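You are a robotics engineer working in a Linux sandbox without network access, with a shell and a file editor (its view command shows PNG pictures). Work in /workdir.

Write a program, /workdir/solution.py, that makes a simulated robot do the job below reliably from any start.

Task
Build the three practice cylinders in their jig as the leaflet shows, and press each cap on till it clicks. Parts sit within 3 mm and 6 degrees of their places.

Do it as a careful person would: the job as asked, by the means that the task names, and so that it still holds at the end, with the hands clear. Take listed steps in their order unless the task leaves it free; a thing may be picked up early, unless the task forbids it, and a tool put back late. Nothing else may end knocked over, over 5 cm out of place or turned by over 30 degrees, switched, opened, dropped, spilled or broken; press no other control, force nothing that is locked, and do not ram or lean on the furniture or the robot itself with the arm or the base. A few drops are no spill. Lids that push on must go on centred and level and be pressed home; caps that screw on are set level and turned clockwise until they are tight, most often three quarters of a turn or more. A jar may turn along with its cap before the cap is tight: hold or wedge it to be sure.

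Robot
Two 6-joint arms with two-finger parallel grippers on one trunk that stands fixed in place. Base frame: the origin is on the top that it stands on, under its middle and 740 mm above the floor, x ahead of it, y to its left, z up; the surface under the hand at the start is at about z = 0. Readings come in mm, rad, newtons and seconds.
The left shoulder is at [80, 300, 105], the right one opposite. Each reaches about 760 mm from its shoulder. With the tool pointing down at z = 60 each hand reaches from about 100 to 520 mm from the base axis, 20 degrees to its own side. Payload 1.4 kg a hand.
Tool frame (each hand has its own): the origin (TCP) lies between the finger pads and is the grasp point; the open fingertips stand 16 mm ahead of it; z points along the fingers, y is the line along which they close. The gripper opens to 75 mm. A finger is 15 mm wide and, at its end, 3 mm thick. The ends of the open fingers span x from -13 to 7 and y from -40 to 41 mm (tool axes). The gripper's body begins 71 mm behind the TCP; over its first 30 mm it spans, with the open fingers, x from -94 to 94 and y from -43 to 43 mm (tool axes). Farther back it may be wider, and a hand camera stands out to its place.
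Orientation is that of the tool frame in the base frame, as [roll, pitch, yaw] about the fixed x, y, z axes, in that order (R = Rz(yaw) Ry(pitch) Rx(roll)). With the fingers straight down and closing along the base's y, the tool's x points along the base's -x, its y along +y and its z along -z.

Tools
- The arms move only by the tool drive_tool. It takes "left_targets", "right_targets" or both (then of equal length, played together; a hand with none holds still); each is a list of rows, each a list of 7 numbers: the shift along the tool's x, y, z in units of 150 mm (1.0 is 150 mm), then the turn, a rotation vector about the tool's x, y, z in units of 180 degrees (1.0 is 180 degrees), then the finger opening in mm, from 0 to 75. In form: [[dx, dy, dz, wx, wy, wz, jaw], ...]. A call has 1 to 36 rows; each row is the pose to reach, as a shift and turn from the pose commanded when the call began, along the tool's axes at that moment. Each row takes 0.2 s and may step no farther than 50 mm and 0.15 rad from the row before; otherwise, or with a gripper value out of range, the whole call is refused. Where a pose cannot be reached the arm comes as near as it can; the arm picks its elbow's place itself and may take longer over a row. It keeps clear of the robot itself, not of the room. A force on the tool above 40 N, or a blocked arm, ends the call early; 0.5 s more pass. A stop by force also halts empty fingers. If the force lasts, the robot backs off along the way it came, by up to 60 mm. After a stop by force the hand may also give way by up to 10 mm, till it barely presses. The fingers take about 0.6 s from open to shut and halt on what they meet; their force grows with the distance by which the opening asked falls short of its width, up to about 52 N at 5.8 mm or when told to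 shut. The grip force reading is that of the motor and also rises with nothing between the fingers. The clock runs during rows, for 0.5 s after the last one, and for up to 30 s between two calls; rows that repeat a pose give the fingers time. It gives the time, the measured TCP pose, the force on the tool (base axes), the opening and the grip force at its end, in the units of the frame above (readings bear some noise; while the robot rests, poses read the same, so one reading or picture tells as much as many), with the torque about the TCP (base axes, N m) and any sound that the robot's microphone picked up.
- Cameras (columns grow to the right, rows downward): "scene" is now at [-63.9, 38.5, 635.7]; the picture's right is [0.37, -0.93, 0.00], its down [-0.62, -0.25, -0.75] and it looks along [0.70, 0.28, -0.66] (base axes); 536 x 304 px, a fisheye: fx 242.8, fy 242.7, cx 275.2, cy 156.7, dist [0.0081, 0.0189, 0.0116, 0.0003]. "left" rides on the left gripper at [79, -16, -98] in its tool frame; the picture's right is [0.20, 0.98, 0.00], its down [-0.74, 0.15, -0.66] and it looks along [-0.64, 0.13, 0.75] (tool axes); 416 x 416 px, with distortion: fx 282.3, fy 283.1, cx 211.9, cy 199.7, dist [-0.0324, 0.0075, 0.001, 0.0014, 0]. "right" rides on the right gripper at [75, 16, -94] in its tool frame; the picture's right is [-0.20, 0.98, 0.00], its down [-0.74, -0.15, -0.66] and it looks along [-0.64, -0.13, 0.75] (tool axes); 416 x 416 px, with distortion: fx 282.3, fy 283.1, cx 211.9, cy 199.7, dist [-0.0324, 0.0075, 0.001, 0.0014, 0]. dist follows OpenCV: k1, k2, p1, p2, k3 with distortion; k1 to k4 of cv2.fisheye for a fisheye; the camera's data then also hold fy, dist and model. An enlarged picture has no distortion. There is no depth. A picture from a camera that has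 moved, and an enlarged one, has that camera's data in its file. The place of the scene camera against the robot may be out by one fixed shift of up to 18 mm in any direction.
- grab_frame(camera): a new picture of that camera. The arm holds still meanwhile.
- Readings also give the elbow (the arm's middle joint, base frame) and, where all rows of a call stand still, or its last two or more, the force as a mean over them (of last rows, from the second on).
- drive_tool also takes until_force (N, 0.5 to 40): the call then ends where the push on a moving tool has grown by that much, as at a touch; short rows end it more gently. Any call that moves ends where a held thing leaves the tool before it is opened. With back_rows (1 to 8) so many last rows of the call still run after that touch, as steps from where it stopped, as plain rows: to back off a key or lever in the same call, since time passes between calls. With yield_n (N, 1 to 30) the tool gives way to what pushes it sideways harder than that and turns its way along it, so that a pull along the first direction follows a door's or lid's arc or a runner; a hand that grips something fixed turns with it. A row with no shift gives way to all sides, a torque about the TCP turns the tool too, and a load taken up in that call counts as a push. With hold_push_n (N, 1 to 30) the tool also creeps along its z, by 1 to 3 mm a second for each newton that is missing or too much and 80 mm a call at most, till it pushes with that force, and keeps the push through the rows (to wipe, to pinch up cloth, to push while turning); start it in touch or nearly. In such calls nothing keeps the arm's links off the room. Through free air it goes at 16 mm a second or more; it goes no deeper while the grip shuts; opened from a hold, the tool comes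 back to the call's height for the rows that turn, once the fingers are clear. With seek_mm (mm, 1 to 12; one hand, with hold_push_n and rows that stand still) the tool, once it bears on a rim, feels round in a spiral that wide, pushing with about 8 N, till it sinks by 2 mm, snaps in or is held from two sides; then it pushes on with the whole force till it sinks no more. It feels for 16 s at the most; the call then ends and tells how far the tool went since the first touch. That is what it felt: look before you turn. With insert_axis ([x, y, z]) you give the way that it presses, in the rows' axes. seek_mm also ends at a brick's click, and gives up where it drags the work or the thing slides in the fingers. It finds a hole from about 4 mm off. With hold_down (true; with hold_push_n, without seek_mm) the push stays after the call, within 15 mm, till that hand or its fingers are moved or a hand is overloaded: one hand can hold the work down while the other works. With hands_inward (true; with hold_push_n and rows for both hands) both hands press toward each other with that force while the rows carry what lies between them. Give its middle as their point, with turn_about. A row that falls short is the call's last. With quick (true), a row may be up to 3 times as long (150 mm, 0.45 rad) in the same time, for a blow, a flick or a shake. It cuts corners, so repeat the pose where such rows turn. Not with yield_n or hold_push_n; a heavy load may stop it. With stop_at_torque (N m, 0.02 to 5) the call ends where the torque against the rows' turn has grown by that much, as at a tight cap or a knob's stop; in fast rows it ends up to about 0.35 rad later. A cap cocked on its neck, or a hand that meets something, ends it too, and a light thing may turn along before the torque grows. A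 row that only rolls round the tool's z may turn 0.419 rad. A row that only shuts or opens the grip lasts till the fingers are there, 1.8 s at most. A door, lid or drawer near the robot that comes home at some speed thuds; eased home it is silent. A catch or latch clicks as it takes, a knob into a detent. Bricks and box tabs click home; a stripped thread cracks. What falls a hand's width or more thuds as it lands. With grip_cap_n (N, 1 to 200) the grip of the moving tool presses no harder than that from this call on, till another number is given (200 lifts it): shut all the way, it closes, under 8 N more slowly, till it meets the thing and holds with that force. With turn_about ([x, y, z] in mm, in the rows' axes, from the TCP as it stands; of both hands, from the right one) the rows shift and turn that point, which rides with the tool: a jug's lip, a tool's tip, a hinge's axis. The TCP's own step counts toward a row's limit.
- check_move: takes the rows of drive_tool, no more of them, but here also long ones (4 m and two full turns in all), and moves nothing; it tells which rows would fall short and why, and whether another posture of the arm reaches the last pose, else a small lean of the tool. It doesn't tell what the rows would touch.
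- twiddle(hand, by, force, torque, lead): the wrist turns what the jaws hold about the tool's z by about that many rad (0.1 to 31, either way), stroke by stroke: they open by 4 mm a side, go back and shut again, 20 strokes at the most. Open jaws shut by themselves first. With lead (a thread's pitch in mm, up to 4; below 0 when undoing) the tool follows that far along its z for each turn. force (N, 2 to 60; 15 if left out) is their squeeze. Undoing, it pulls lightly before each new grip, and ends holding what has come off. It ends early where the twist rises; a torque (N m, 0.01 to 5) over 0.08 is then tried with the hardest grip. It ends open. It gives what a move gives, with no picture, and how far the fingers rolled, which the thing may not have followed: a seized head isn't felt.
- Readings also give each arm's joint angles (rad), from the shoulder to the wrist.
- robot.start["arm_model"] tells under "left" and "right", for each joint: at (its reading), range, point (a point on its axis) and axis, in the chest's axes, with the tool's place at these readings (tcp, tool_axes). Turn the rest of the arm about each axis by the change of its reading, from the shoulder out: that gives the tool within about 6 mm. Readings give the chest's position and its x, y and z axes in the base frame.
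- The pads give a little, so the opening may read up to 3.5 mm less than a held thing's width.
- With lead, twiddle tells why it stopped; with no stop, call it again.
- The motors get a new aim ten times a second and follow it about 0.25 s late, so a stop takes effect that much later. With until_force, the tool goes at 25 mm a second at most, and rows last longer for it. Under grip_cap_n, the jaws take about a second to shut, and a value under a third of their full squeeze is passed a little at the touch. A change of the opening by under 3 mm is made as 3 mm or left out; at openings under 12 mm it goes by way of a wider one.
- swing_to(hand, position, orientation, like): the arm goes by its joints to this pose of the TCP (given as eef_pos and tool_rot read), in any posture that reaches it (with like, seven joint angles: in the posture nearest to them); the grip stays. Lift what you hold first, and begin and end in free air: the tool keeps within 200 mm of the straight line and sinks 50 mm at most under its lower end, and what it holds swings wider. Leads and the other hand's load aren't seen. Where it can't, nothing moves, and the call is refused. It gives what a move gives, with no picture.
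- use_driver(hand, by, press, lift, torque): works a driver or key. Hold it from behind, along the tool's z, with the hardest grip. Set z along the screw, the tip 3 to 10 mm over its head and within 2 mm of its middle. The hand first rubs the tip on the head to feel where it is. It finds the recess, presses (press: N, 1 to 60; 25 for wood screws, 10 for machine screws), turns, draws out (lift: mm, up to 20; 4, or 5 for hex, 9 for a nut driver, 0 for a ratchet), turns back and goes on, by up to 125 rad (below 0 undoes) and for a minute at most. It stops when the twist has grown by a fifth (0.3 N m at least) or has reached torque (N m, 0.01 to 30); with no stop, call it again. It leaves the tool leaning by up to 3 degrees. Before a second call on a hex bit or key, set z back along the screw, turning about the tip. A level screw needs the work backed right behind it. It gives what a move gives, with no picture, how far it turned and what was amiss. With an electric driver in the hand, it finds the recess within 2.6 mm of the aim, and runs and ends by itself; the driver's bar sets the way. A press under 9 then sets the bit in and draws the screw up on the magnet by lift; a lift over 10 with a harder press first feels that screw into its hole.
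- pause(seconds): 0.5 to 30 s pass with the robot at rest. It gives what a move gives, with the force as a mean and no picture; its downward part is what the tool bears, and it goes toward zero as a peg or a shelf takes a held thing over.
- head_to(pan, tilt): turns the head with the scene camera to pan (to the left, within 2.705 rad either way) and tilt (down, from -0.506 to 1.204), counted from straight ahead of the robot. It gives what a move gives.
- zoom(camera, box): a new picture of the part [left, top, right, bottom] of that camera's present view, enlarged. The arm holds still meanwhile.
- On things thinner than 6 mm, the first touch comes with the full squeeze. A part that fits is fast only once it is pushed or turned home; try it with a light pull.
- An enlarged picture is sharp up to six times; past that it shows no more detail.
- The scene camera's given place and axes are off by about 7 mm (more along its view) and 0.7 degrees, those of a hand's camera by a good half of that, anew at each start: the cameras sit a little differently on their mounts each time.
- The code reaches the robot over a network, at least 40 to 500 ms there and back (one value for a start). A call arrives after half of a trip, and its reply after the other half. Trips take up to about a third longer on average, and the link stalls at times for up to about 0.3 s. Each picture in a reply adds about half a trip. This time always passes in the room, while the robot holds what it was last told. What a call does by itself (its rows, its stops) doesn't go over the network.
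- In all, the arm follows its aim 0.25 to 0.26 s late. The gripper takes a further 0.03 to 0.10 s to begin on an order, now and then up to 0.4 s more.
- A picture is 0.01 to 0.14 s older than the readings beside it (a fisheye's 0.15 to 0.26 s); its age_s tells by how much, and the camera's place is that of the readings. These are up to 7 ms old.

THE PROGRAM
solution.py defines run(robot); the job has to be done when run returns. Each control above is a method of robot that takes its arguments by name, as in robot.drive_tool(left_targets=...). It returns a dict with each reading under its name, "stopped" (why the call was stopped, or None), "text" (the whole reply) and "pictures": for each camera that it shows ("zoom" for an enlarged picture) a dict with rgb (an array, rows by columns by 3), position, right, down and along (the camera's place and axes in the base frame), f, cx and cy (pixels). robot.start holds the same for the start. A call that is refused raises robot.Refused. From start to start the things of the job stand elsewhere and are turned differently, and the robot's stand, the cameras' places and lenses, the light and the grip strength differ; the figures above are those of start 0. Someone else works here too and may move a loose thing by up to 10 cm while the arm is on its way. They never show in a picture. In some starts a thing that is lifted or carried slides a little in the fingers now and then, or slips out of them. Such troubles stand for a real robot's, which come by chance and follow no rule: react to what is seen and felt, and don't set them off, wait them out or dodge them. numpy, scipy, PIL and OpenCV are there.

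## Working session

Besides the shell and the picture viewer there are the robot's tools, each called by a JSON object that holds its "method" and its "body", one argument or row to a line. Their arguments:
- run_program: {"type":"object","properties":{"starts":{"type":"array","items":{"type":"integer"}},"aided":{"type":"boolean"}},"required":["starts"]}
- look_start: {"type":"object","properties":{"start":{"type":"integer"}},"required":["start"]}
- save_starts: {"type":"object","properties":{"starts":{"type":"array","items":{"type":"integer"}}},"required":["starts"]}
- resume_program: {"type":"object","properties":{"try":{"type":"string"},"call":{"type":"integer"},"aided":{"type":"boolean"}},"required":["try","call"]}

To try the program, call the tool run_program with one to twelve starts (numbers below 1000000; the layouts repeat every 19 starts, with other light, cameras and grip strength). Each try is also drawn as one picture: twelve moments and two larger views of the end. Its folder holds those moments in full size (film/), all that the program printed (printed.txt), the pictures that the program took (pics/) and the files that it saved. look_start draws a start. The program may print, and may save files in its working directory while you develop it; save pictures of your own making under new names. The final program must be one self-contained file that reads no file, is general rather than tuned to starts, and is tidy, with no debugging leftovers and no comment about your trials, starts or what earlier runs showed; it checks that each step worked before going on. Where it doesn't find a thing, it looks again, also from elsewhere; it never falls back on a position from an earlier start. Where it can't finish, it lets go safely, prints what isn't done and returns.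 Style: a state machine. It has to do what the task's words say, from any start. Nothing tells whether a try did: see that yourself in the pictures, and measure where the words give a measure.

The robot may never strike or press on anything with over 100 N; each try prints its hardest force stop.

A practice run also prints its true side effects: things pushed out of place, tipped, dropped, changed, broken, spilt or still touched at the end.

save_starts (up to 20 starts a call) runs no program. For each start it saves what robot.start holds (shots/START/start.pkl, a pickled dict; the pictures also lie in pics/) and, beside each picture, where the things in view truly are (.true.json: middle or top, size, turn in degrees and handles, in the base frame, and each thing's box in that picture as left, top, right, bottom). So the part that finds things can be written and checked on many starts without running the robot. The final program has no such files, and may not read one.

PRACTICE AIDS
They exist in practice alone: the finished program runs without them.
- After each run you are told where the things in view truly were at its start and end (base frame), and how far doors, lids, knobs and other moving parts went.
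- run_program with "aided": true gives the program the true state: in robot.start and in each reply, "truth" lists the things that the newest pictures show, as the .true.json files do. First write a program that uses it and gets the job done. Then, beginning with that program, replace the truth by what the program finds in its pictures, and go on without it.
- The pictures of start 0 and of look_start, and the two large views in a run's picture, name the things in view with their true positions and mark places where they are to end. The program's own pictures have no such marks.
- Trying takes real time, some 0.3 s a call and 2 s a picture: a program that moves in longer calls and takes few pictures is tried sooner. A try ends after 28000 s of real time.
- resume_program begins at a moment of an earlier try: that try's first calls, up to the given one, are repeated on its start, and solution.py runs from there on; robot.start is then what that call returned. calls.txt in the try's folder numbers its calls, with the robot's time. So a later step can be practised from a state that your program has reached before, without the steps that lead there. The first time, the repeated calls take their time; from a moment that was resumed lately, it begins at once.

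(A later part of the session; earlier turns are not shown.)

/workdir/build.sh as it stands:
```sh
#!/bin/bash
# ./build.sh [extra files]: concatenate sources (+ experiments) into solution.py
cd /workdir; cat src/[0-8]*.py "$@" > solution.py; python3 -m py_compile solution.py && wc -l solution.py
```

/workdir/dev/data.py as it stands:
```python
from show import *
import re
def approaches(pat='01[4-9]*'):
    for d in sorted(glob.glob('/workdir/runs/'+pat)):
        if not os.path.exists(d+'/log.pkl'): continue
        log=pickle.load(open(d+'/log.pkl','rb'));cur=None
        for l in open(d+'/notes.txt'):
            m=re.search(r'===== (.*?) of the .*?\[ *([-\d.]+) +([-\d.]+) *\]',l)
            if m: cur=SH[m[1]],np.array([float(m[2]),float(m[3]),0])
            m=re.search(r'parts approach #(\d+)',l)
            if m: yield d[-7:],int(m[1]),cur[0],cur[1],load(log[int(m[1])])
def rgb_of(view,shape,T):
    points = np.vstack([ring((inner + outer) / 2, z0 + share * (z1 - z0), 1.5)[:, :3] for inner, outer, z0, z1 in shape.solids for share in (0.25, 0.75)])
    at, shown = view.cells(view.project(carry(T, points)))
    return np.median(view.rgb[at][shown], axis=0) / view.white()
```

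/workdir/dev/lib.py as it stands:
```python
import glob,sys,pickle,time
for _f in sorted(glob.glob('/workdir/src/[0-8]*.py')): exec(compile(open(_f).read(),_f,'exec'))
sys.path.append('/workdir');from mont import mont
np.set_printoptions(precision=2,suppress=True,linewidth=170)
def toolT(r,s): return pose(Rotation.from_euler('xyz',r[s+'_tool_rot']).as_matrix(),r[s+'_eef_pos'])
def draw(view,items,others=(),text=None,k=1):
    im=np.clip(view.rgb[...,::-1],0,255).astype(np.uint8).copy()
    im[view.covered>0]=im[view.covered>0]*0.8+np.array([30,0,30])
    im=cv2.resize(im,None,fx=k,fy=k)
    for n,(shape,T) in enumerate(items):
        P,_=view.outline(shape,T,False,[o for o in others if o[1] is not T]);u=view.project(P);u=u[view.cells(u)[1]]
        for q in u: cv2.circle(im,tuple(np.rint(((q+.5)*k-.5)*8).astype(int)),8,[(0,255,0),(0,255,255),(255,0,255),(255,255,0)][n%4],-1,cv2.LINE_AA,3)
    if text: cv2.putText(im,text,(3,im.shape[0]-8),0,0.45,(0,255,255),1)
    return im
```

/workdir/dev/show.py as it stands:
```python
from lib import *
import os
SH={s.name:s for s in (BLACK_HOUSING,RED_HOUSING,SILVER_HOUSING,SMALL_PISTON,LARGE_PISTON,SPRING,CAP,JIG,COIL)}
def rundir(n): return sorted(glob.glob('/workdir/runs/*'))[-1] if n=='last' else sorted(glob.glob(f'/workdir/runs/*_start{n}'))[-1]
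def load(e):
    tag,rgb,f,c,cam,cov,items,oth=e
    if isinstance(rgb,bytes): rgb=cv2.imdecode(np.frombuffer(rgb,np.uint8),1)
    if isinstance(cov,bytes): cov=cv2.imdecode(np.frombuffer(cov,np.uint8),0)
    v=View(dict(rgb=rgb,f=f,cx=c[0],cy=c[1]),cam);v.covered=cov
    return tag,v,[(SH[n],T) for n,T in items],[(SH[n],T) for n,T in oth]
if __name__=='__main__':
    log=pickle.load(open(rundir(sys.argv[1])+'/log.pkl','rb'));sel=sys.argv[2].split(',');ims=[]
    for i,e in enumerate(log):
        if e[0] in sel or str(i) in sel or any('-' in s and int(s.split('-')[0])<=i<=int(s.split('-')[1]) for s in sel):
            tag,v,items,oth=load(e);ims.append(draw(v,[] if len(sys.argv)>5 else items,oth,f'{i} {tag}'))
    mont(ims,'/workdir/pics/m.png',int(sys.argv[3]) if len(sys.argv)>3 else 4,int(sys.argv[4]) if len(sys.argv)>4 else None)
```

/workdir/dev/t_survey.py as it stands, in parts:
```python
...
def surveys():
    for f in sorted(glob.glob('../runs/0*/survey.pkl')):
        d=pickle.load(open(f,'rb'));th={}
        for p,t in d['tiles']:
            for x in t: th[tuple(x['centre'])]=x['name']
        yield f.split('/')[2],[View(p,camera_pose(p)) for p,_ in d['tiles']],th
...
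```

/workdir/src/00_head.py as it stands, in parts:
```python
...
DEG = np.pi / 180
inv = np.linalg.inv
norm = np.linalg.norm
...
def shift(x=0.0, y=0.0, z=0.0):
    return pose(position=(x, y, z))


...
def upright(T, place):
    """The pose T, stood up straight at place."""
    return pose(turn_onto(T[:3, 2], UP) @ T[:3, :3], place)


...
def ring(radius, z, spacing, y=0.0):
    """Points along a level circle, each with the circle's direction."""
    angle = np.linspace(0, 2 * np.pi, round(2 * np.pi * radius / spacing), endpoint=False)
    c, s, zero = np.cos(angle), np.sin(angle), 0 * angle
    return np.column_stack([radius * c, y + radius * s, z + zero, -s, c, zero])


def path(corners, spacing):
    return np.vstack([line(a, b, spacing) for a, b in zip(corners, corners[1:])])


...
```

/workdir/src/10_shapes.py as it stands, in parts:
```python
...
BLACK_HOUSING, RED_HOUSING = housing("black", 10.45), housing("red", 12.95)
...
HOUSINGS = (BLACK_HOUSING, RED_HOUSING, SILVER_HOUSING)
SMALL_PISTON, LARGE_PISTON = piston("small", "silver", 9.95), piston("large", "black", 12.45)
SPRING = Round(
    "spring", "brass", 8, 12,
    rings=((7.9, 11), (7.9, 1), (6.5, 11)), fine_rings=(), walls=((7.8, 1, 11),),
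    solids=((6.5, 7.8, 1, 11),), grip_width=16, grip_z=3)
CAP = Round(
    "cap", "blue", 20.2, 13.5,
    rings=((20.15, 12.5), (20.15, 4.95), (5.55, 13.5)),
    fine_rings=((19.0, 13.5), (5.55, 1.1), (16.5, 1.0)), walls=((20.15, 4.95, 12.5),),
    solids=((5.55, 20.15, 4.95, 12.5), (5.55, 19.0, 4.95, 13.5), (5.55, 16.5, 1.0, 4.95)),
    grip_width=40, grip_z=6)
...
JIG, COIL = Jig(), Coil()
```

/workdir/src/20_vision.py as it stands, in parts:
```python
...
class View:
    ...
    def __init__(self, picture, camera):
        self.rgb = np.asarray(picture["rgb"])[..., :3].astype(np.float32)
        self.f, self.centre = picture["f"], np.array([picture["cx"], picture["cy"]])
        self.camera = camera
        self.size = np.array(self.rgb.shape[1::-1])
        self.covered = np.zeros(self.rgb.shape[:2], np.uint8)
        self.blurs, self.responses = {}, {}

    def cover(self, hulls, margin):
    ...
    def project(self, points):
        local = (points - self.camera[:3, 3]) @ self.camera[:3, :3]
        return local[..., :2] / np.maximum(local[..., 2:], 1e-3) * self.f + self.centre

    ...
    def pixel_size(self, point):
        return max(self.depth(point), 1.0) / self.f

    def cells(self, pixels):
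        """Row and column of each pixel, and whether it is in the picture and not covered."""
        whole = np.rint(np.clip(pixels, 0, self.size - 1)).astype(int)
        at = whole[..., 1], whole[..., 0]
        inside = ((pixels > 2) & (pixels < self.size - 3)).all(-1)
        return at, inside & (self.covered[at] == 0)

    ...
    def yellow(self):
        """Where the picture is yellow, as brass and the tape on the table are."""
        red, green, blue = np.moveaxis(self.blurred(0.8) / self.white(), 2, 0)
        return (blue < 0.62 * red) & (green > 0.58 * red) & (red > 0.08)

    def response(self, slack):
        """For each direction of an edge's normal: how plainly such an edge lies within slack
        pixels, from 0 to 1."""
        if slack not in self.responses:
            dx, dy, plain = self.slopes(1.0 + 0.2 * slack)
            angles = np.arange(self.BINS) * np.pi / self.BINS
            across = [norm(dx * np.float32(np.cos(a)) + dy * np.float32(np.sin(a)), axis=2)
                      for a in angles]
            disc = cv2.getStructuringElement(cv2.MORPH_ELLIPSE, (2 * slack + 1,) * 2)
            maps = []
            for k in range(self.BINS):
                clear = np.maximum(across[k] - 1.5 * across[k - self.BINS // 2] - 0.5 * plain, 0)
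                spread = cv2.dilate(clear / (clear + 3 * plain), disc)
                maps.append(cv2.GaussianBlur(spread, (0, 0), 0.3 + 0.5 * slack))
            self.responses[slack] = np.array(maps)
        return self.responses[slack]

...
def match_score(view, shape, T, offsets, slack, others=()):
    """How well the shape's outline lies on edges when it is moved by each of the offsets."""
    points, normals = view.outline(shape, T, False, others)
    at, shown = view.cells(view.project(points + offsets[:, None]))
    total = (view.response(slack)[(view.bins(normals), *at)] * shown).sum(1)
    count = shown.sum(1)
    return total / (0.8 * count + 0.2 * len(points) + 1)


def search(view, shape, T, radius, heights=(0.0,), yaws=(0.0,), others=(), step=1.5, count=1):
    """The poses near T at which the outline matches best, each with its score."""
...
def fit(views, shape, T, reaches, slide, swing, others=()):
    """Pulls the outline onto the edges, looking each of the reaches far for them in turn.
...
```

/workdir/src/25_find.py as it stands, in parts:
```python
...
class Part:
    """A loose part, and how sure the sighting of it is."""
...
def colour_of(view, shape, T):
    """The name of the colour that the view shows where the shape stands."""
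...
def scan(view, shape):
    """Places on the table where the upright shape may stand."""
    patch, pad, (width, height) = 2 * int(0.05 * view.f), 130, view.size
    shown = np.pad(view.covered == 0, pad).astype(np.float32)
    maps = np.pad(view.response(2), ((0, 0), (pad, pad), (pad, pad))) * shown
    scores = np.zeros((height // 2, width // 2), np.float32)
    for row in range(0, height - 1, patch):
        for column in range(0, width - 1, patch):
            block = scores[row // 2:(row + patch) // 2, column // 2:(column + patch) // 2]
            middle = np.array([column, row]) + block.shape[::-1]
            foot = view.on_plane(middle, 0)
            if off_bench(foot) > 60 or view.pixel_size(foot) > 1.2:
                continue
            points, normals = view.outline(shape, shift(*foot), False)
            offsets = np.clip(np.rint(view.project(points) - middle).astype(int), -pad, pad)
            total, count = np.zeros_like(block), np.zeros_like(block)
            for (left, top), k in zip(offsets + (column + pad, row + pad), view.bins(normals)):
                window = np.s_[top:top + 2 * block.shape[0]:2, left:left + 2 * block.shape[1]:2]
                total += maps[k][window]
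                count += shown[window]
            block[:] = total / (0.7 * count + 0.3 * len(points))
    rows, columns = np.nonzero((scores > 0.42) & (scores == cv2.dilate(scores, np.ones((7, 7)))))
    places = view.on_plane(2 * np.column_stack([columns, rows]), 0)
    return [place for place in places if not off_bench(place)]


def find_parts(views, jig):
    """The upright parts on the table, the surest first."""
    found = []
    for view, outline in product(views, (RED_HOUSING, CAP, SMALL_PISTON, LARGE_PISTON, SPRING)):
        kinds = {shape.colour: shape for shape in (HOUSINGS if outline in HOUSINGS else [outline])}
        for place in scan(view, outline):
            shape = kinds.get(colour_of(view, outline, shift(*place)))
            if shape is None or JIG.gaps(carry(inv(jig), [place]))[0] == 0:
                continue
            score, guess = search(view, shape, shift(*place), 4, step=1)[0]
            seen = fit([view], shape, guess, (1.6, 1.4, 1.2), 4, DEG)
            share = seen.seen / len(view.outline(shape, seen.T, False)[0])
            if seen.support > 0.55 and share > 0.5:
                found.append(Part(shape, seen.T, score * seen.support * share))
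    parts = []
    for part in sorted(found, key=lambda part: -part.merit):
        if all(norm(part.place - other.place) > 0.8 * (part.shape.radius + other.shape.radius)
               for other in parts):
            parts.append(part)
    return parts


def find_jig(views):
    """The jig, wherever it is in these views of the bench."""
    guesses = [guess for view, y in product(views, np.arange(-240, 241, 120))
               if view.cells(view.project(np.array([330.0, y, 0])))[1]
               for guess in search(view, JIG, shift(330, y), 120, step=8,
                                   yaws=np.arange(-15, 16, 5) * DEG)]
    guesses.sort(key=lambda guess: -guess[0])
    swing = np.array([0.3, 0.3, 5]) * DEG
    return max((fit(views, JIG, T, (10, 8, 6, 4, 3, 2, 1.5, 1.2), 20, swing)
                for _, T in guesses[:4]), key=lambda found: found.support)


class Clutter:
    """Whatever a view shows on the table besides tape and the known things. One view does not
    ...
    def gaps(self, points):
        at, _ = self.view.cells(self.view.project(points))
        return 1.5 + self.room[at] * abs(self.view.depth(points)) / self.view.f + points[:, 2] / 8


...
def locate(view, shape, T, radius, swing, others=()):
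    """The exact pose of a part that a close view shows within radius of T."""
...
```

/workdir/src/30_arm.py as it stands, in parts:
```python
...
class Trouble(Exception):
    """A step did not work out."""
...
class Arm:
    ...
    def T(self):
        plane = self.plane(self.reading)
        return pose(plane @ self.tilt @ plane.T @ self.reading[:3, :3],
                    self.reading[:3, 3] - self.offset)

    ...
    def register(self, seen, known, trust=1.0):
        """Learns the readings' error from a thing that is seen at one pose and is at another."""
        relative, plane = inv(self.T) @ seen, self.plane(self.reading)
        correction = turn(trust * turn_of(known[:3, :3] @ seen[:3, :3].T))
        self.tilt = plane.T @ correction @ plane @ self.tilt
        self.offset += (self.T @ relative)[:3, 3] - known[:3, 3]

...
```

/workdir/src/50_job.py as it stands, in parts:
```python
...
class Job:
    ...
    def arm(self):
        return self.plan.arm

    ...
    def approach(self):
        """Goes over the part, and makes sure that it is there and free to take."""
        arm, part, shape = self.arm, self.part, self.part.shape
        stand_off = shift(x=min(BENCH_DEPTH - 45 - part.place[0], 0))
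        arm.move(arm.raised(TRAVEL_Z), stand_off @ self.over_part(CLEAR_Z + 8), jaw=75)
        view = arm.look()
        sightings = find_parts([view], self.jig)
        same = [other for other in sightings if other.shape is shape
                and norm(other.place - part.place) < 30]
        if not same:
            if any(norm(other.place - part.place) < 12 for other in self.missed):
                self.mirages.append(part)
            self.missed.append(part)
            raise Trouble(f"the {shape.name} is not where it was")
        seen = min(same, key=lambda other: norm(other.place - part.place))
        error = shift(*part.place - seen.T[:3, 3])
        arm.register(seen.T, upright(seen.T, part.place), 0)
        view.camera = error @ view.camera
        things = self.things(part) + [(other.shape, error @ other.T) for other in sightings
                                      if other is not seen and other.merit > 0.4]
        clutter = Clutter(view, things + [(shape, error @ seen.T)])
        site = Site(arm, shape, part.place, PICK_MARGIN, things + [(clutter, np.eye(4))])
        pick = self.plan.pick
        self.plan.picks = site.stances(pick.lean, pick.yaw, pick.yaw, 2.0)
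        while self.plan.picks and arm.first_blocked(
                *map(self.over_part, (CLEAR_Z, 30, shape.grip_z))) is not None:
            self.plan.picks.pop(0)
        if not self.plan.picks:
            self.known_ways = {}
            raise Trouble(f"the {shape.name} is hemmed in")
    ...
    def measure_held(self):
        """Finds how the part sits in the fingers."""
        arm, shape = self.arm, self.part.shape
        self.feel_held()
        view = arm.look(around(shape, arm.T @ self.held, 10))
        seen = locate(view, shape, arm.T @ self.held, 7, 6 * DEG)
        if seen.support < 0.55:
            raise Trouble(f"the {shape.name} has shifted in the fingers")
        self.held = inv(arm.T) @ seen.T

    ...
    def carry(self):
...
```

```bash
cd /workdir; d=$(ls -d runs/016_*45*); ls $d; head -150 $d/notes.txt | cut -c1-220; free -m; nproc
```

```text
calls.txt
film
film.png
log.pkl
notes.txt
pics
printed.txt
solution.py
[0] PREPARE
[0] SURVEY
[4]    mv park/move 12 err [ 0.5 -0.3 -0.6] F [0.9 0.1 3.3] w 75.00  
[8]    mv park/move 12 err [-0.5  1.2 -1.7] F [-0.1  1.3 -1.8] w 75.00  
[8]  parts survey #7 [('cap', 330, -171, 0.84), ('cap', 256, -71, 0.84), ('cap', 164, -229, 0.82), ('large piston', 487, 223, 0.73), ('large piston', 213, 51, 0.71), ('red housing', 419, 126, 0.69), ('black housing', 271
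[8] TAKE_BEARINGS
[32]    mv take_bearings/move 14 err [0.1 0.3 1.5] F [ 0.4 -1.4  1.5] w 75.00  
[32]   fit #8 jig sup 0.94 345 d [-1.8  1.2 -0.2]
[32] CHOOSE
[32] ===== red housing of the red cylinder [419.3 125.9] left [ 10.  -29.9   0.1] 0.00 cost 3.77 spot None
[32] REHEARSE
[32] APPROACH
[37]    mv approach/move 6 err [ 0.3  0.6 -0.9] F [-5.1  2.3 -1.6] w 75.00  
[37]  parts approach #9 [('spring', 405, 12, 0.67), ('red housing', 415, 124, 0.67), ('large piston', 484, 222, 0.65), ('small piston', 569, 194, 0.26)]
[41]    mv approach/move 1 err [-1.4  0.6 -0.1] F [ 4.6 -2.7  0.9] w 58.00  
[41]  restance red housing of the red cylinder [419.3 125.9] left [ 10.  -29.9   0.1] 0.00 cost 3.76 spot None
[41] GRASP
[41]  locate grasp #10 red housing sup 0.97 cl 0.91 213 d [-0.3 -0.5  1.5] tilt [ 0.  -0.8] red
[43]    mv grasp/move 2 err [ 1.1 -1.8  1.3] F [0.1 0.3 1.1] w 58.00  
[43]  locate grasp #11 red housing sup 0.98 cl 0.86 213 d [-0.3  0.2 -0.7] tilt [ 0.  -0.2] red
[46]    mv grasp/lower 6 err [-0.2  0.6  0.5] F [-5.5  2.4 -0.4] w 58.00  
[47]    mv grasp/grip 1 err [ 0.2 -0.1 -0.1] F [-2.9  1.7  0.5] w 39.10  
[47] CARRY
[49]    mv carry/move 4 err [ 0.2  0.8 -3.2] F [ 0.2  0.3 -1.1] w 39.10  
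[51]    mv carry/move 5 err [ 1.9 -1.9  1.2] F [ 2.4 -3.4 -1.3] w 39.10  
[51]  locate measure_held #12 red housing sup 0.95 cl 0.80 146 d [-0.2  0.6  0.7] tilt [0.3 0.2] red
[51] ALIGN
[51]   fit #13 jig sup 0.93 371 d [-0.5  0.1  1.1]
[51]   fit #13 red housing sup 0.89 133 d [-0.1 -0.1 -0.1]
[51]   foot [-2.7 -4.2 62.8] tilt [ 0.5 -0.3] F [ 2.4 -3.4 -1.3] steady True off [-2.3 14.9 -0. ]
[54]    mv hover/move 6 err [-1.4  0.7  1.6] F [ 0.5 -0.1  1.4] w 39.10  
[54]   fit #14 jig sup 0.92 352 d [-1.3 -0.9 -0.3]
[54]   fit #14 red housing sup 0.90 133 d [-0.1 -0.1 -0.1]
[54]   foot [-0.2  1.8 32. ] tilt [-0.2 -0.4] F [ 0.5 -0.1  1.4] steady True off [-3.4 13.9 -0.3]
[56]    mv hover/move 4 err [-0.4  1.5 -0.2] F [-1.2  2.2  0.4] w 39.10  
[56]   fit #15 jig sup 0.92 334 d [-0.3 -0.6  0.2]
[56]   fit #15 red housing sup 0.91 132 d [-0.1 -0.2 -0.1]
[56]   foot [-0.   2.1 15.7] tilt [-0.3 -0.1] F [-1.2  2.2  0.4] steady True off [-3.7 13.4 -0.2]
[58]    mv hover/move 4 err [ 1.4 -0.5  0.1] F [-1.1 -0.5  1.4] w 39.10  
[58]   fit #16 jig sup 0.93 337 d [-0.1  0.2 -0.2]
[58]   fit #16 red housing sup 0.92 132 d [-0.1 -0.2 -0.1]
[58]   foot [ 1.6 -0.7 16.3] tilt [-0.4 -0. ] F [-1.1 -0.5  1.4] steady True off [-3.8 13.6 -0.3]
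[60]    mv hover/move 4 err [-0.7  0.7 -0.3] F [ 0.2 -0.7  0.1] w 39.10  
[60]   fit #17 jig sup 0.92 337 d [-0.2 -0.3  0.3]
[60]   fit #17 red housing sup 0.91 132 d [-0.1 -0.2 -0.1]
[60]   foot [-0.5  1.1 15.4] tilt [ 0.1 -0.3] F [ 0.2 -0.7  0.1] steady True off [-4.  13.3 -0.1]
[62]    mv hover/move 4 err [ 0.4 -0.7  0.6] F [0.1 0.5 1.5] w 39.10  
[62]   fit #18 jig sup 0.91 338 d [-0.  -0.2 -0.3]
[62]   fit #18 red housing sup 0.90 132 d [-0.1 -0.2 -0. ]
[62]   foot [ 0.4 -0.5 16.9] tilt [-0.2 -0. ] F [0.1 0.5 1.5] steady True off [-4.  13.  -0.4]
[62] INSERT
[64]    mv insert/lower 6 err [ 0.  -0.   1.2] F [0.1 1.8 4. ] w 39.10  
[64]   fit #19 jig sup 0.92 320 d [-0.3 -0.2 -0.1]
[64]   fit #19 red housing sup 0.74 133 d [ 0.  -0.1 -0.2]
[64]   foot [ 0.5 -0.1  6.3] tilt [-0.2 -0.1] F [0.1 1.8 4. ] steady True off [-4.2 12.9 -0.5]
[64] RELEASE
[66]    mv release/grip 1 err [-0.6 -0.1 -2.2] F [-1.9  2.  -0.3] w 48.10  
[68]    mv release/move 4 err [ 0.8 -0.2 -3.1] F [ 0.9 -1.1 -2. ] w 48.10  
[68] CHECK
[69]    mv check/grip 1 err [ 0.  -0.3  1.8] F [ 3.1 -3.   0. ] w 75.00  
[69]   fit #20 jig sup 0.89 387 d [1.4 1.  0.6]
[69]  locate check #21 red housing sup 0.97 cl 0.89 184 d [ 0.4 -0.1  0.6] tilt [-0.1  0. ] red
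[69] CHOOSE
[69] ===== black housing of the black cylinder [270.8 207.5] left [ 10.  -29.9   0.1] 0.00 cost 3.77 spot None
[69] REHEARSE
[69] APPROACH
[74]    mv approach/move 7 err [ 0.1  0.2 -0.8] F [ 2.6 -1.7  0.9] w 75.00  
[74]  parts approach #22 [('black housing', 269, 208, 0.55), ('spring', 324, 235, 0.53)]
[77]    mv approach/move 3 err [-2.1 -0.1  1.5] F [ 0.9 -0.8  0.4] w 58.00  
[77]  restance black housing of the black cylinder [270.8 207.5] left [ 10.  -44.9   0.1] 0.00 cost 3.90 spot None
[77] GRASP
[77]  locate grasp #23 black housing sup 0.93 cl 0.80 204 d [-1.1  0.2  0.7] tilt [ 0.4 -0.7] black
[79]    mv grasp/move 2 err [ 0.5 -0.3  0.5] F [-0.1 -0.1  1.7] w 58.00  
[79]  locate grasp #24 black housing sup 0.96 cl 0.78 204 d [-0.   0.  -0.1] tilt [ 0.1 -0.3] black
[81]    mv grasp/lower 5 err [-0.6 -0.7  0.2] F [0.1 0.5 2.5] w 58.00  
[83]    mv grasp/grip 1 err [-0.1  0.1 -0.3] F [ 2.5 -0.6  0.8] w 38.90  
[83] CARRY
[84]    mv carry/move 4 err [ 0.4  0.1 -0.9] F [ 1.4 -0.8 -1.3] w 38.90  
[87]    mv carry/move 8 err [0.7 0.4 0.7] F [-2.   2.  -2.2] w 38.90  
[87]  locate measure_held #25 black housing sup 0.90 cl 0.76 145 d [ 0.2 -0.8  0.4] tilt [-0.  0.] black
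[87] ALIGN
[87]   fit #26 jig sup 0.94 211 d [0.5 0.3 0.8]
[87]   fit #26 black housing sup 0.83 133 d [ 0.1 -0.2 -0.2]
[87]   foot [-1.5 -0.2 62.7] tilt [ 0.2 -0.3] F [-2.   2.  -2.2] steady True off [-3.5 13.4 -1.1]
[90]    mv hover/move 6 err [-1.2  0.7  0.4] F [ 1.  -0.2  0.7] w 38.90  
[90]   fit #27 jig sup 0.94 196 d [-0.1 -0.4  0.2]
[90]   fit #27 black housing sup 0.83 132 d [-0.1 -0.1 -0.1]
[90]   foot [-0.7  1.3 30.3] tilt [ 0.4 -0.2] F [ 1.  -0.2  0.7] steady True off [-4.2 13.  -1. ]
[92]    mv hover/move 4 err [-0.1 -0.9  1.8] F [0.7 1.1 1.1] w 38.90  
[92]   fit #28 jig sup 0.93 197 d [-0.2 -0.1  0.1]
[92]   fit #28 black housing sup 0.85 132 d [-0.1 -0.2 -0.1]
[92]   foot [ 0.2 -0.7 17.7] tilt [ 0.6 -0.2] F [0.7 1.1 1.1] steady True off [-4.7 12.9 -0.9]
[92] INSERT
[95]    mv insert/lower 7 err [ 0.2 -0.   0.3] F [ 3.1 -1.9  8.7] w 38.90  
[95]   fit #29 jig sup 0.91 183 d [-0.3  0.1 -0.2]
[95]   fit #29 black housing sup 0.73 132 d [-0.1 -0.2 -0.1]
[95]   foot [ 0.6 -0.5  5.8] tilt [ 0.5 -0.3] F [ 3.1 -1.9  8.7] steady True off [-5.  13.1 -1.4]
[95] RELEASE
[98]    mv release/grip 1 err [ 0.1  0.5 -2.4] F [ 1.1 -1.4  1.6] w 47.80  
[99]    mv release/move 4 err [ 0.5  0.  -0.8] F [ 0.1  1.1 -2.3] w 47.80  
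[99] CHECK
[100]    mv check/grip 1 err [ 0.3 -0.2  0.2] F [-0.9  0.1 -1.9] w 74.80  
[100]   fit #30 jig sup 0.87 224 d [ 0.1  0.5 -0.1]
[100]  locate check #31 black housing sup 0.94 cl 0.83 177 d [ 1.1 -0.4  0.3] tilt [-0.1  0.1] black
[100] CHOOSE
[100] ===== silver housing of the silver cylinder [566.2 272.5] left [25.   0.1  0.1] 0.00 cost 8.26 spot None
[100] REHEARSE
[100] APPROACH
[112]    mv approach/move 9 err [-2.5  1.9  1.1] F [ 0.3  0.4 -0.5] w 74.80  
[112]  parts approach #32 [('large piston', 555, 222, 0.67), ('silver housing', 564, 267, 0.56)]
[116]    mv approach/move 5 err [ 1.3 -2.3  0.5] F [-8.4  2.1 -2.6] w 57.70  
[116]  restance silver housing of the silver cylinder [566.2 272.5] left [25.  30.1  0.1] 0.00 cost 10.32 spot None
[116] GRASP
[116]  locate grasp #33 silver housing sup 0.97 cl 0.82 205 d [1.1 0.8 0.8] tilt [-0.6  0. ] silver
[118]    mv grasp/move 2 err [0.3 1.  1.7] F [ 1.  -1.2  1.7] w 57.70  
[118]  locate grasp #34 silver housing sup 0.98 cl 0.88 186 d [-0.4  2.9  0.9] tilt [ 0.  -0.1] silver
[120]    mv grasp/lower 5 err [-1.  -0.9 -0. ] F [-0.3 -0.8  3.3] w 57.70  
[122]    mv grasp/grip 1 err [ 0.3  0.7 -0.9] F [-7.1  0.1  0. ] w 39.10  
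[122] CARRY
[123]    mv carry/move 4 err [ 0.1  0.2 -3.8] F [-0.3 -0.3 -2.6] w 39.10  
[128]    mv carry/move 17 err [-2.4  0.5  0.7] F [ 3.1 -3.7  0.2] w 39.10  
[128]  locate measure_held #35 silver housing sup 0.93 cl 0.80 122 d [-0.2 -0.1  0.5] tilt [-0.1  0.1] silver
[128] ALIGN
[128]   fit #36 jig sup 0.95 241 d [-2.1 -0.9  2.7]
[128]   fit #36 silver housing sup 0.95 114 d [ 0.  -0.1 -0.2]
[128]   foot [-8.6 -2.1 59. ] tilt [-0.1 -1.1] F [ 3.1 -3.7  0.2] steady True off [-0.2 14.2  1.5]
[131]    mv hover/move 6 err [0.4 1.6 2.8] F [0.  0.2 1. ] w 39.10  
[131]   fit #37 jig sup 0.94 211 d [-1.9  0.6 -1.2]
[131]   fit #37 silver housing sup 0.93 114 d [-0.  -0.1 -0.2]
[131]   foot [ 2.4  1.4 34.4] tilt [-0.5 -0.3] F [0.  0.2 1. ] steady True off [-1.9 14.5 -0. ]
[133]    mv hover/move 4 err [ 0.7 -0.7 -0.7] F [ 1.5 -1.5  1.6] w 39.10  
[133]   fit #38 jig sup 0.90 199 d [-0.4 -0.7  0.1]
[133]   fit #38 silver housing sup 0.90 114 d [-0.1 -0.1 -0.2]
[133]   foot [ 1.1 -0.  15.1] tilt [ 0.1 -0.2] F [ 1.5 -1.5  1.6] steady True off [-2.5 13.9  0.2]
[135]    mv hover/move 4 err [ 0.1 -0.   0.2] F [0.8 0.2 1.1] w 39.10  
[135]   fit #39 jig sup 0.90 200 d [ 0.   0.1 -0.2]
[135]   fit #39 silver housing sup 0.89 114 d [-0.1 -0.1 -0.2]
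[135]   foot [ 0.1 -0.2 16.3] tilt [0.1 0.1] F [0.8 0.2 1.1] steady True off [-2.5 14.   0.1]
[135] INSERT
[137]    mv insert/lower 6 err [-0.1 -0.3  1. ] F [ 0.9 -1.1  7.3] w 39.10  
[137]   fit #40 jig sup 0.83 191 d [-0.2 -0.1 -0.2]
[137]   fit #40 silver housing sup 0.65 114 d [ 0.  -0.1 -0.2]
[137]   foot [ 0.1 -0.1  6.3] tilt [-0.1  0.1] F [ 0.9 -1.1  7.3] steady True off [-2.5 13.8 -0.2]
[137] RELEASE
[139]    mv release/grip 1 err [ 0.3 -0.2 -1.1] F [0.  0.4 1.8] w 48.10  
[141]    mv release/move 4 err [-0.3 -0.5 -3.8] F [ 1.2 -0.5 -1.9] w 48.10  
[141] CHECK
[142]    mv check/grip 1 err [0.3 0.5 1.2] F [ 2.5 -2.3  0.8] w 75.00  
[142]   fit #41 jig sup 0.88 221 d [1.1 1.  0.8]
[142]  locate check #42 silver housing sup 0.96 cl 0.83 163 d [ 0.2 -0.1  0.6] tilt [-0.1  0.1] silver
               total        used        free      shared  buff/cache   available
Mem:            3984         352        3355          13         499        3631
Swap:              0           0           0
2
```

```bash
cd /workdir; cat dev/t_survey.py; ls runs/016_start46; cat runs/016_start46/printed.txt | tail; tail -5 runs/016_start46/calls.txt; dmesg 2>/dev/null | tail -5; cat /sys/fs/cgroup/memory.events 2>/dev/null; cat /sys/fs/cgroup/memory.max /sys/fs/cgroup/memory.peak 2>/dev/null; grep -h "locate measure_held" runs/01[2-6]*/notes.txt | sed 's/.*#[0-9]* //' | awk '{print}' | python3 -c "
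import sys,re
import numpy as np
for l in sys.stdin:
    m=re.search(r'd \[(.*?)\] tilt \[(.*?)\]',l);d=np.array(m[1].split(),float);t=np.array(m[2].split(),float)
    if np.linalg.norm(d)>2.5 or np.linalg.norm(t)>3: print(l.strip())
"
```

```text
from lib import *
def surveys():
    for f in sorted(glob.glob('../runs/0*/survey.pkl')):
        d=pickle.load(open(f,'rb'));th={}
        for p,t in d['tiles']:
            for x in t: th[tuple(x['centre'])]=x['name']
        yield f.split('/')[2],[View(p,camera_pose(p)) for p,_ in d['tiles']],th
if __name__=='__main__':
  out=[]
  for name,views,th in surveys():
    t0=time.time();J=find_jig(views);t1=time.time()
    for v in views: v.camera=shift(z=-J.T[2,3])@v.camera
    rows=[]
    for k,v in enumerate(views):
        for shape in (RED_HOUSING,CAP,SMALL_PISTON,LARGE_PISTON,SPRING):
            for sc,p in scan(v,shape,0.3):
                f=fit([v],shape,shift(*p),(2.5,2,1.5,1.2),np.array([5,5,3]),1*DEG)
                rows.append((k,shape.name,sc,f,colours_on(v,shape,f.T)))
    print(name,J.T[:3,3],round(np.arctan2(J.T[1,0],J.T[0,0])/DEG,1),round(J.support,2),round(t1-t0,1),round(time.time()-t1,1),len(rows),sum(any(w in n for w in('housing','piston','cap')) for n in th.values()))
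    out.append((name,J.T,th,[(k,n,sc,f.T,f.support,f.seen,f.closeness,c) for k,n,sc,f,c in rows]))
  pickle.dump(out,open('cands.pkl','wb'))
calls.txt
film
film.png
pics
printed.txt
solution.py
10 11.2 s zoom
11 11.6 s zoom
12 12.0 s zoom
13 12.4 s zoom
14 12.8 s zoom
spring sup 0.97 cl 0.68 160 d [ 2.3 -0.4 -1.1] tilt [ 4.8 -2.3] brass
spring sup 0.87 cl 0.68 173 d [ 4.5  0.1 -5.2] tilt [ 2.9 -2.1] brass
red housing sup 0.96 cl 0.85 124 d [ 0.8 -0.6  3.2] tilt [0.5 0.3] red
silver housing sup 0.85 cl 0.70 141 d [-0.9  0.2  3.5] tilt [-1.7 -0. ] silver
black housing sup 0.94 cl 0.75 148 d [-1.6  3.2 -0.9] tilt [ 0.3 -0.1] black
black housing sup 0.94 cl 0.80 139 d [ 0.2 -0.3  2.7] tilt [0.2 0.1] black
```

```bash
cd /workdir/dev; cat > t_mem.py <<'E'
from t_survey import *
import resource
def rss(): return resource.getrusage(resource.RUSAGE_SELF).ru_maxrss//1024
print(rss())
for name,views,th in surveys():
    print(name,rss(),views[0].rgb.shape);t=time.process_time()
    J=find_jig(views);print('jig',rss(),J.support,time.process_time()-t)
    for v in views: v.camera=shift(z=-J.T[2,3])@v.camera
    P=find_parts(views,shift(z=-J.T[2,3])@J.T);print('parts',rss(),len(P),time.process_time()-t)
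    print([(list(v.blurs),list(v.responses)) for v in views])
    break
E
python3 t_mem.py
```

```text
79
009_start19 106 (536, 536, 3)
jig 256 0.9701834862385321 7.639491662
parts 533 19 13.296839623999999
[([2.0, 1.6, 1.2, 0.8], [5, 2, 1, 'grain']), ([2.0, 1.6, 1.2, 0.8], [5, 2, 1, 'grain']), ([2.4, 2.0, 0.8, 1.6, 1.2], [6, 'grain', 2, 1]), ([2.4, 0.8, 2.0, 1.2, 1.6], [6, 'grain', 2, 1]), ([2.0, 1.6, 0.8, 1.2], [5, 'grain', 2, 1]), ([2.0, 1.6, 0.8, 1.2], [5, 'grain', 2, 1])]
```

```bash
cd /workdir/dev; cat > t_app2.py <<'E'
from data import *
D=[]
for d,i,shape,pl,(tag,v,items,oth) in approaches():
    g=search(v,shape,shift(*pl),27,(-8,0,8),step=1.5)[0]
    f=fit([v],shape,g[1],(2.5,2,1.5,1.2),6,3*DEG)
    e=f.T[:3,3]-pl;D.append(e)
    if norm(e[:2])>9 or abs(e[2])>7: print(d,i,shape.name,pl,e.round(0),round(g[0],2))
D=np.array(D);print(np.percentile(norm(D[:,:2],axis=1),[50,90,97]),np.percentile(D[:,2],[3,10,50,90,97]))
E
python3 t_app2.py
```

```text
start43 19 black housing [401.8 -45.9   0. ] [ 0. 27.  8.] 0.2
start43 62 small piston [402.3 241.4   0. ] [ 3. 15. -2.] 0.68
start43 121 large piston [152.  202.3   0. ] [ 5.  8. -1.] 0.75
start51 114 spring [ 469.9 -310.6    0. ] [ 6. -1. -7.] 0.63
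start51 135 spring [ 124.1 -248.8    0. ] [-3.  1.  7.] 0.73
start51 198 cap [ 169.6 -343.3    0. ] [-1. -2. -8.] 0.78
start52 20 red housing [177.4  72.1   0. ] [-8. 12.  4.] 0.72
start52 30 silver housing [175.8  -8.2   0. ] [-7.  6. -6.] 0.57
start52 125 cap [ 143.1 -277.3    0. ] [ -5. -10.  -9.] 0.82
start52 134 cap [ 143.2 -276.8    0. ] [-2. -5. -8.] 0.81
start52 143 cap [ 142.7 -277.6    0. ] [ 0. -1. -8.] 0.81
start52 152 cap [ 143. -277.    0.] [ 0. -3. -8.] 0.81
start52 161 cap [ 143.2 -276.7    0. ] [-0. -3. -7.] 0.81
start52 170 cap [ 142.7 -277.6    0. ] [ 0. -1. -7.] 0.8
start55 41 small piston [375.1 280.7   0. ] [  2. -19.  -7.] 0.64
start55 79 spring [ 372.5 -299.9    0. ] [ 11. -12.  -6.] 0.71
start55 99 spring [211.4 119.1   0. ] [-10.   1.   6.] 0.75
start55 110 cap [ 355.3 -245.     0. ] [ 9. -9. -3.] 0.76
start55 132 cap [ 195.8 -244.3    0. ] [ 7. -9. -5.] 0.81
start42 70 large piston [218.2 178.3   0. ] [12. -6.  4.] 0.77
start42 91 spring [ 467.3 -318.9    0. ] [-7.  7.  6.] 0.65
start42 113 cap [ 286.6 -250.     0. ] [-6.  9. -1.] 0.71
start42 126 cap [ 456.9 -244.9    0. ] [-6.  9. -4.] 0.75
start44 111 cap [ 203.7 -446.1    0. ] [-0. 11.  3.] 0.67
start45 65 large piston [487.1 223.3   0. ] [ 3. -5. 10.] 0.15
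start48 31 silver housing [368.4 147.6   0. ] [ -0. -10.   6.] 0.73
start48 40 silver housing [369.3 148.6   0. ] [  2. -12.   2.] 0.74
start70 135 cap [ 173.1 -344.5    0. ] [-4. -1. -7.] 0.72
start71 29 silver housing [180.9   7.5   0. ] [-8. 12. -1.] 0.63
start71 123 cap [ 148.3 -260.2    0. ] [ -3. -10. -10.] 0.76
start71 128 cap [210.  -80.9   0. ] [ 6. -8.  0.] 0.74
[ 3.83 10.51 14.44] [-7.56 -6.34 -0.82  5.63  6.91]
```

```bash
cd /workdir; python3 - <<'E'
import re
def sub(f,a,b,n=1):
    s=open(f).read();assert s.count(a)>=1,(f,a);open(f,'w').write(s.replace(a,b) if n==0 else s.replace(a,b,n))
V='src/20_vision.py';F='src/25_find.py';A='src/30_arm.py';J='src/50_job.py'
sub(V,'''        pixels, from 0 to 1."""''','''        pixels, from 0 to 255."""''')
sub(V,'''                spread = cv2.dilate(clear / (clear + 3 * plain), disc)
                maps.append(cv2.GaussianBlur(spread, (0, 0), 0.3 + 0.5 * slack))
''','''                spread = cv2.dilate(255 * clear / (clear + 3 * plain), disc)
                maps.append(cv2.GaussianBlur(spread, (0, 0), 0.3 + 0.5 * slack).astype(np.uint8))
''')
sub(V,"* shown).sum(1)\n    count","* shown).sum(1) / 255\n    count")
sub(V,'''        self.blurs, self.responses = {}, {}
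''','''        self.forget()

    def forget(self):
        """Frees what has been worked out from the picture."""
        self.blurs, self.responses = {}, {}
''')
sub(F,"shown = np.pad(view.covered == 0, pad).astype(np.float32)","shown = np.pad(view.covered == 0, pad)")
sub(F,"block[:] = total / (0.7 * count + 0.3 * len(points))","block[:] = total / 255 / (0.7 * count + 0.3 * len(points))")
s=open(F).read()
a=s.index('def find_parts');b=s.index('def find_jig')
s=s[:a]+'''def sightings(view, jig):
    """All that looks like an upright part on the table in one view."""
    for outline in (RED_HOUSING, CAP, SMALL_PISTON, LARGE_PISTON, SPRING):
        kinds = {shape.colour: shape for shape in (HOUSINGS if outline in HOUSINGS else [outline])}
        for place in scan(view, outline):
            shape = kinds.get(colour_of(view, outline, shift(*place)))
            if shape is None or JIG.gaps(carry(inv(jig), [place]))[0] == 0:
                continue
            score, guess = search(view, shape, shift(*place), 4, step=1)[0]
            seen = fit([view], shape, guess, (1.6, 1.4, 1.2), 4, DEG)
            share = seen.seen / len(view.outline(shape, seen.T, False)[0])
            if seen.support > 0.55 and share > 0.5:
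                yield Part(shape, seen.T, score * seen.support * share)
    view.forget()


def find_parts(views, jig):
    """The upright parts on the table, the surest first."""
    parts = []
    for part in sorted((part for view in views for part in sightings(view, jig)),
                       key=lambda part: -part.merit):
        if all(norm(part.place - other.place) > 0.8 * (part.shape.radius + other.shape.radius)
               for other in parts):
            parts.append(part)
    return parts


def find_again(view, part):
    """Where a hand's view shows a part that was seen before, or None."""
    shape = part.shape
    guesses = search(view, shape, shift(*part.place), 27, (-8, 0, 8), count=4)
    fits = [fit([view], shape, guess, (2.5, 2, 1.5, 1.2), 6, 3 * DEG)
            for score, guess in guesses if score > max(0.33, 0.8 * guesses[0][0])]
    fits = [seen for seen in fits
            if seen.support > 0.42 and colour_of(view, shape, seen.T) == shape.colour]
    best = max(fits, default=None,
               key=lambda seen: seen.support - 0.01 * norm(seen.T[:2, 3] - part.place[:2]))
    return best and best.T


'''+s[b:]
open(F,'w').write(s)
sub(J,'''        sightings = find_parts([view], self.jig)
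        same = [other for other in sightings if other.shape is shape
                and norm(other.place - part.place) < 30]
        if not same:
''','''        seen = find_again(view, part)
        if seen is None:
''')
sub(J,'''        seen = min(same, key=lambda other: norm(other.place - part.place))
        error = shift(*part.place - seen.T[:3, 3])
        arm.register(seen.T, upright(seen.T, part.place), 0)
        view.camera = error @ view.camera
        things = self.things(part) + [(other.shape, error @ other.T) for other in sightings
                                      if other is not seen and other.merit > 0.4]
        clutter = Clutter(view, things + [(shape, error @ seen.T)])
''','''        error = shift(*part.place - seen[:3, 3])
        arm.register(seen, upright(seen, part.place), 0)
        view.camera = error @ view.camera
        things = self.things(part) + [
            (other.shape, other.T) for other in find_parts([view], self.jig)
            if other.merit > 0.4 and norm(other.place - part.place) > shape.radius]
        clutter = Clutter(view, things + [(shape, error @ seen)])
''')
sub(J,'''        if seen.support < 0.55:
            raise Trouble(f"the {shape.name} has shifted''','''        if shape is SPRING and seen.closeness < 0.7:
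            seen = max(seen, locate(view, shape, seen.T, 4, 4 * DEG), key=lambda f: f.closeness)
        if seen.support < 0.55:
            raise Trouble(f"the {shape.name} has shifted''')
E
cd dev; python3 t_mem.py; cat > t_app.py <<'E'
from data import *
for d,i,shape,pl,(tag,v,items,oth) in approaches():
    T=find_again(v,Part(shape,shift(*pl)))
    old=[S for s,S in items if s is shape and norm(S[:2,3]-pl[:2])<30]
    if T is None or not old or norm(old[0][:3,3]-T[:3,3])>6: print(d,i,shape.name,None if T is None else (T[:3,3]-pl).round(),[(S[:3,3]-pl).round() for S in old])
E
python3 t_app.py
```

```text
79
009_start19 106 (536, 536, 3)
jig 201 0.9701834862385321 7.6131048240000005
parts 236 19 16.032833912
[([], []), ([], []), ([], []), ([], []), ([], []), ([], [])]
start43 19 black housing None []
start43 358 spring [-2. -3.  6.] [array([ 1., -4., -0.])]
start51 39 large piston [-3. -1.  5.] [array([ 2.,  0., -1.])]
start51 114 spring [ 6. -1. -7.] [array([ 2., -0., -1.])]
start51 135 spring [-3.  1.  7.] [array([-2., -1., -0.])]
start51 144 spring [-4.  4.  7.] [array([-2.,  1.,  1.])]
start51 153 spring [-1.  2.  7.] [array([0., 1., 0.])]
start51 162 spring [1. 0. 7.] [array([1., 0., 0.])]
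start51 167 spring [ 1. -3.  6.] [array([ 1.,  0., -1.])]
start51 198 cap [-1. -2. -8.] [array([-0.,  1., -3.])]
start52 30 silver housing [-7.  6. -6.] [array([-7.,  3.,  0.])]
start52 83 spring [ 4. -1. -6.] [array([ 1.,  0., -1.])]
start52 134 cap [-2. -5. -8.] [array([-2., -2., -1.])]
start52 143 cap [ 0. -1. -8.] [array([ 0.,  1., -0.])]
start52 152 cap [ 0. -3. -8.] [array([ 0., -1., -0.])]
start52 161 cap [-0. -3. -7.] [array([-0., -1.,  0.])]
start52 170 cap [ 0. -1. -7.] [array([ 0.,  1., -0.])]
start55 41 small piston [  2. -19.  -7.] [array([ -1., -18.,  -1.])]
start55 70 large piston [-1. -3. -3.] [array([-4., -1.,  1.])]
start55 79 spring [ 11. -12.  -6.] [array([  8., -11.,  -1.])]
start55 99 spring [-10.   1.   6.] [array([-9.,  5.,  1.])]
start42 81 spring [-4. -1.  7.] [array([-0.,  0.,  0.])]
start42 91 spring [-7.  7.  6.] [array([-3.,  7., -1.])]
start42 103 spring [-6. -0.  6.] [array([-2.,  1., -1.])]
start44 63 large piston [ 4. -4. -4.] []
start44 101 spring [ 7. -3. -6.] [array([ 3., -3., -1.])]
start45 65 large piston None []
start45 94 spring [-9. -2.  5.] [array([-6., -1., -1.])]
start47 101 spring [-3.  1.  7.] [array([-1.,  2., -0.])]
start48 31 silver housing [ -0. -10.   6.] []
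start48 40 silver housing [  2. -12.   2.] []
start48 104 spring [-0.  4.  6.] [array([ 1.,  1., -0.])]
start70 106 spring [-4. -0.  5.] [array([-1.,  0., -1.])]
start70 135 cap [-4. -1. -7.] [array([-4.,  2., -1.])]
start71 123 cap [ -3. -10. -10.] [array([-4., -7., -1.])]
```

```bash
cd /workdir; sed -i 's/guesses = search(view, shape, shift(\*part.place), 27, (-8, 0, 8), count=4)/guesses = search(view, shape, shift(*part.place), 27, (-3, 3), count=4)/; s/fits = \[fit(\[view\], shape, guess, (2.5, 2, 1.5, 1.2), 6, 3 \* DEG)/fits = [fit([view], shape, guess, (2.5, 2, 1.5, 1.2), 4, 3 * DEG)/' src/25_find.py; cd dev; python3 t_app.py; cd ..; ./build.sh dbg.py
```

```text
start43 19 black housing None []
start52 134 cap [-2. -4. -7.] [array([-2., -2., -1.])]
start52 143 cap [ 0. -1. -6.] [array([ 0.,  1., -0.])]
start52 152 cap [ 0. -3. -6.] [array([ 0., -1., -0.])]
start52 161 cap [-0. -3. -6.] [array([-0., -1.,  0.])]
start52 170 cap [ 0. -1. -6.] [array([ 0.,  1., -0.])]
start44 63 large piston [ 3. -4. -4.] []
start44 72 large piston [-3.  1.  3.] [array([ 3., -2., -3.])]
start45 65 large piston None []
start48 31 silver housing [  1. -11.   3.] []
start48 40 silver housing [  2. -12.   3.] []
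1588 solution.py
```

```bash
cd /workdir/dev; cat > t_check.py <<'E'
from data import *
S={}
for d in sorted(glob.glob('/workdir/runs/01[4-9]*')):
    if not os.path.exists(d+'/log.pkl'): continue
    log=pickle.load(open(d+'/log.pkl','rb'))
    for l in open(d+'/notes.txt'):
        m=re.search(r'locate check #(\d+) (.*?) sup ([\d.]+) cl ([\d.]+) (\d+) d \[(.*?)\] tilt \[(.*?)\] (\w+)',l)
        if not m: continue
        tag,v,items,oth=load(log[int(m[1])]);dd=np.array(m[6].split(),float);T=items[0][1]
        seat=T[:3,3]-dd
        if 'piston' in m[2]: seat=seat+(0,0,6)
        y=0
        if 'piston' in m[2] or m[2]=='spring':
            P=np.vstack([ring(7.2,z,1)[:,:3] for z in (9,11)])+seat
            at,sh=v.cells(v.project(P));ye=cv2.dilate(v.yellow().astype(np.uint8),np.ones((1+2*int(1/v.pixel_size(seat)),)*2));y=ye[at][sh].mean()
        S.setdefault(m[2],[]).append([float(m[3]),float(m[4]),int(m[5]),norm(dd[:2]),dd[2],norm(np.array(m[7].split(),float)),y,m[8]==SH[m[2]].colour])
for k,x in S.items(): print(k,len(x));print('  ',np.min(x,0),'\n  ',np.median(x,0),'\n  ',np.max(x,0))
E
python3 t_check.py; python3 show.py 45 check 6 250
```

```text
red housing 11
   [  0.96   0.82 167.     0.3    0.3    0.     0.     1.  ] 
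   [  0.98   0.88 185.     0.72   0.5    0.2    0.     1.  ] 
   [  0.99   0.91 188.     1.32   0.8    0.3    0.     1.  ]
black housing 11
   [  0.91   0.79 176.     0.3    0.1    0.14   0.     0.  ] 
   [  0.96   0.84 178.     0.61   0.3    0.22   0.     1.  ] 
   [  0.98   0.88 179.     1.46   0.5    0.36   0.     1.  ]
silver housing 10
   [  0.92   0.76 161.     0.22   0.4    0.14   0.     1.  ] 
   [  0.95   0.84 186.5    0.7    0.5    0.31   0.     1.  ] 
   [  0.97   0.87 188.     1.21   0.6    0.4    0.     1.  ]
large piston 20
   [ 0.89  0.61 41.    0.2  -0.5   0.22  0.    0.  ] 
   [ 0.96  0.69 51.5   0.74  1.5   0.5   0.    0.  ] 
   [ 1.    0.8  57.    2.83  2.2   1.04  0.24  1.  ]
small piston 11
   [ 0.96  0.86 46.    0.14  1.7   0.4   0.    0.  ] 
   [ 0.98  0.9  50.    0.9   2.    0.61  0.    0.  ] 
   [ 1.    0.95 54.    1.7   2.3   0.81  0.    1.  ]
spring 31
   [ 0.53  0.4  21.    0.54 -1.6   0.2   0.39  0.  ] 
   [ 0.79  0.59 58.    1.96  0.2   3.98  0.78  1.  ] 
   [  1.     0.81 104.     3.73   3.1    6.92   0.82   1.  ]
cap 30
   [ 0.95  0.49 73.    0.54 -0.2   0.    0.    1.  ] 
   [ 0.96  0.58 78.    0.91  0.3   0.22  0.    1.  ] 
   [  1.     0.68 104.     1.94   0.5    0.5    0.     1.  ]
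```

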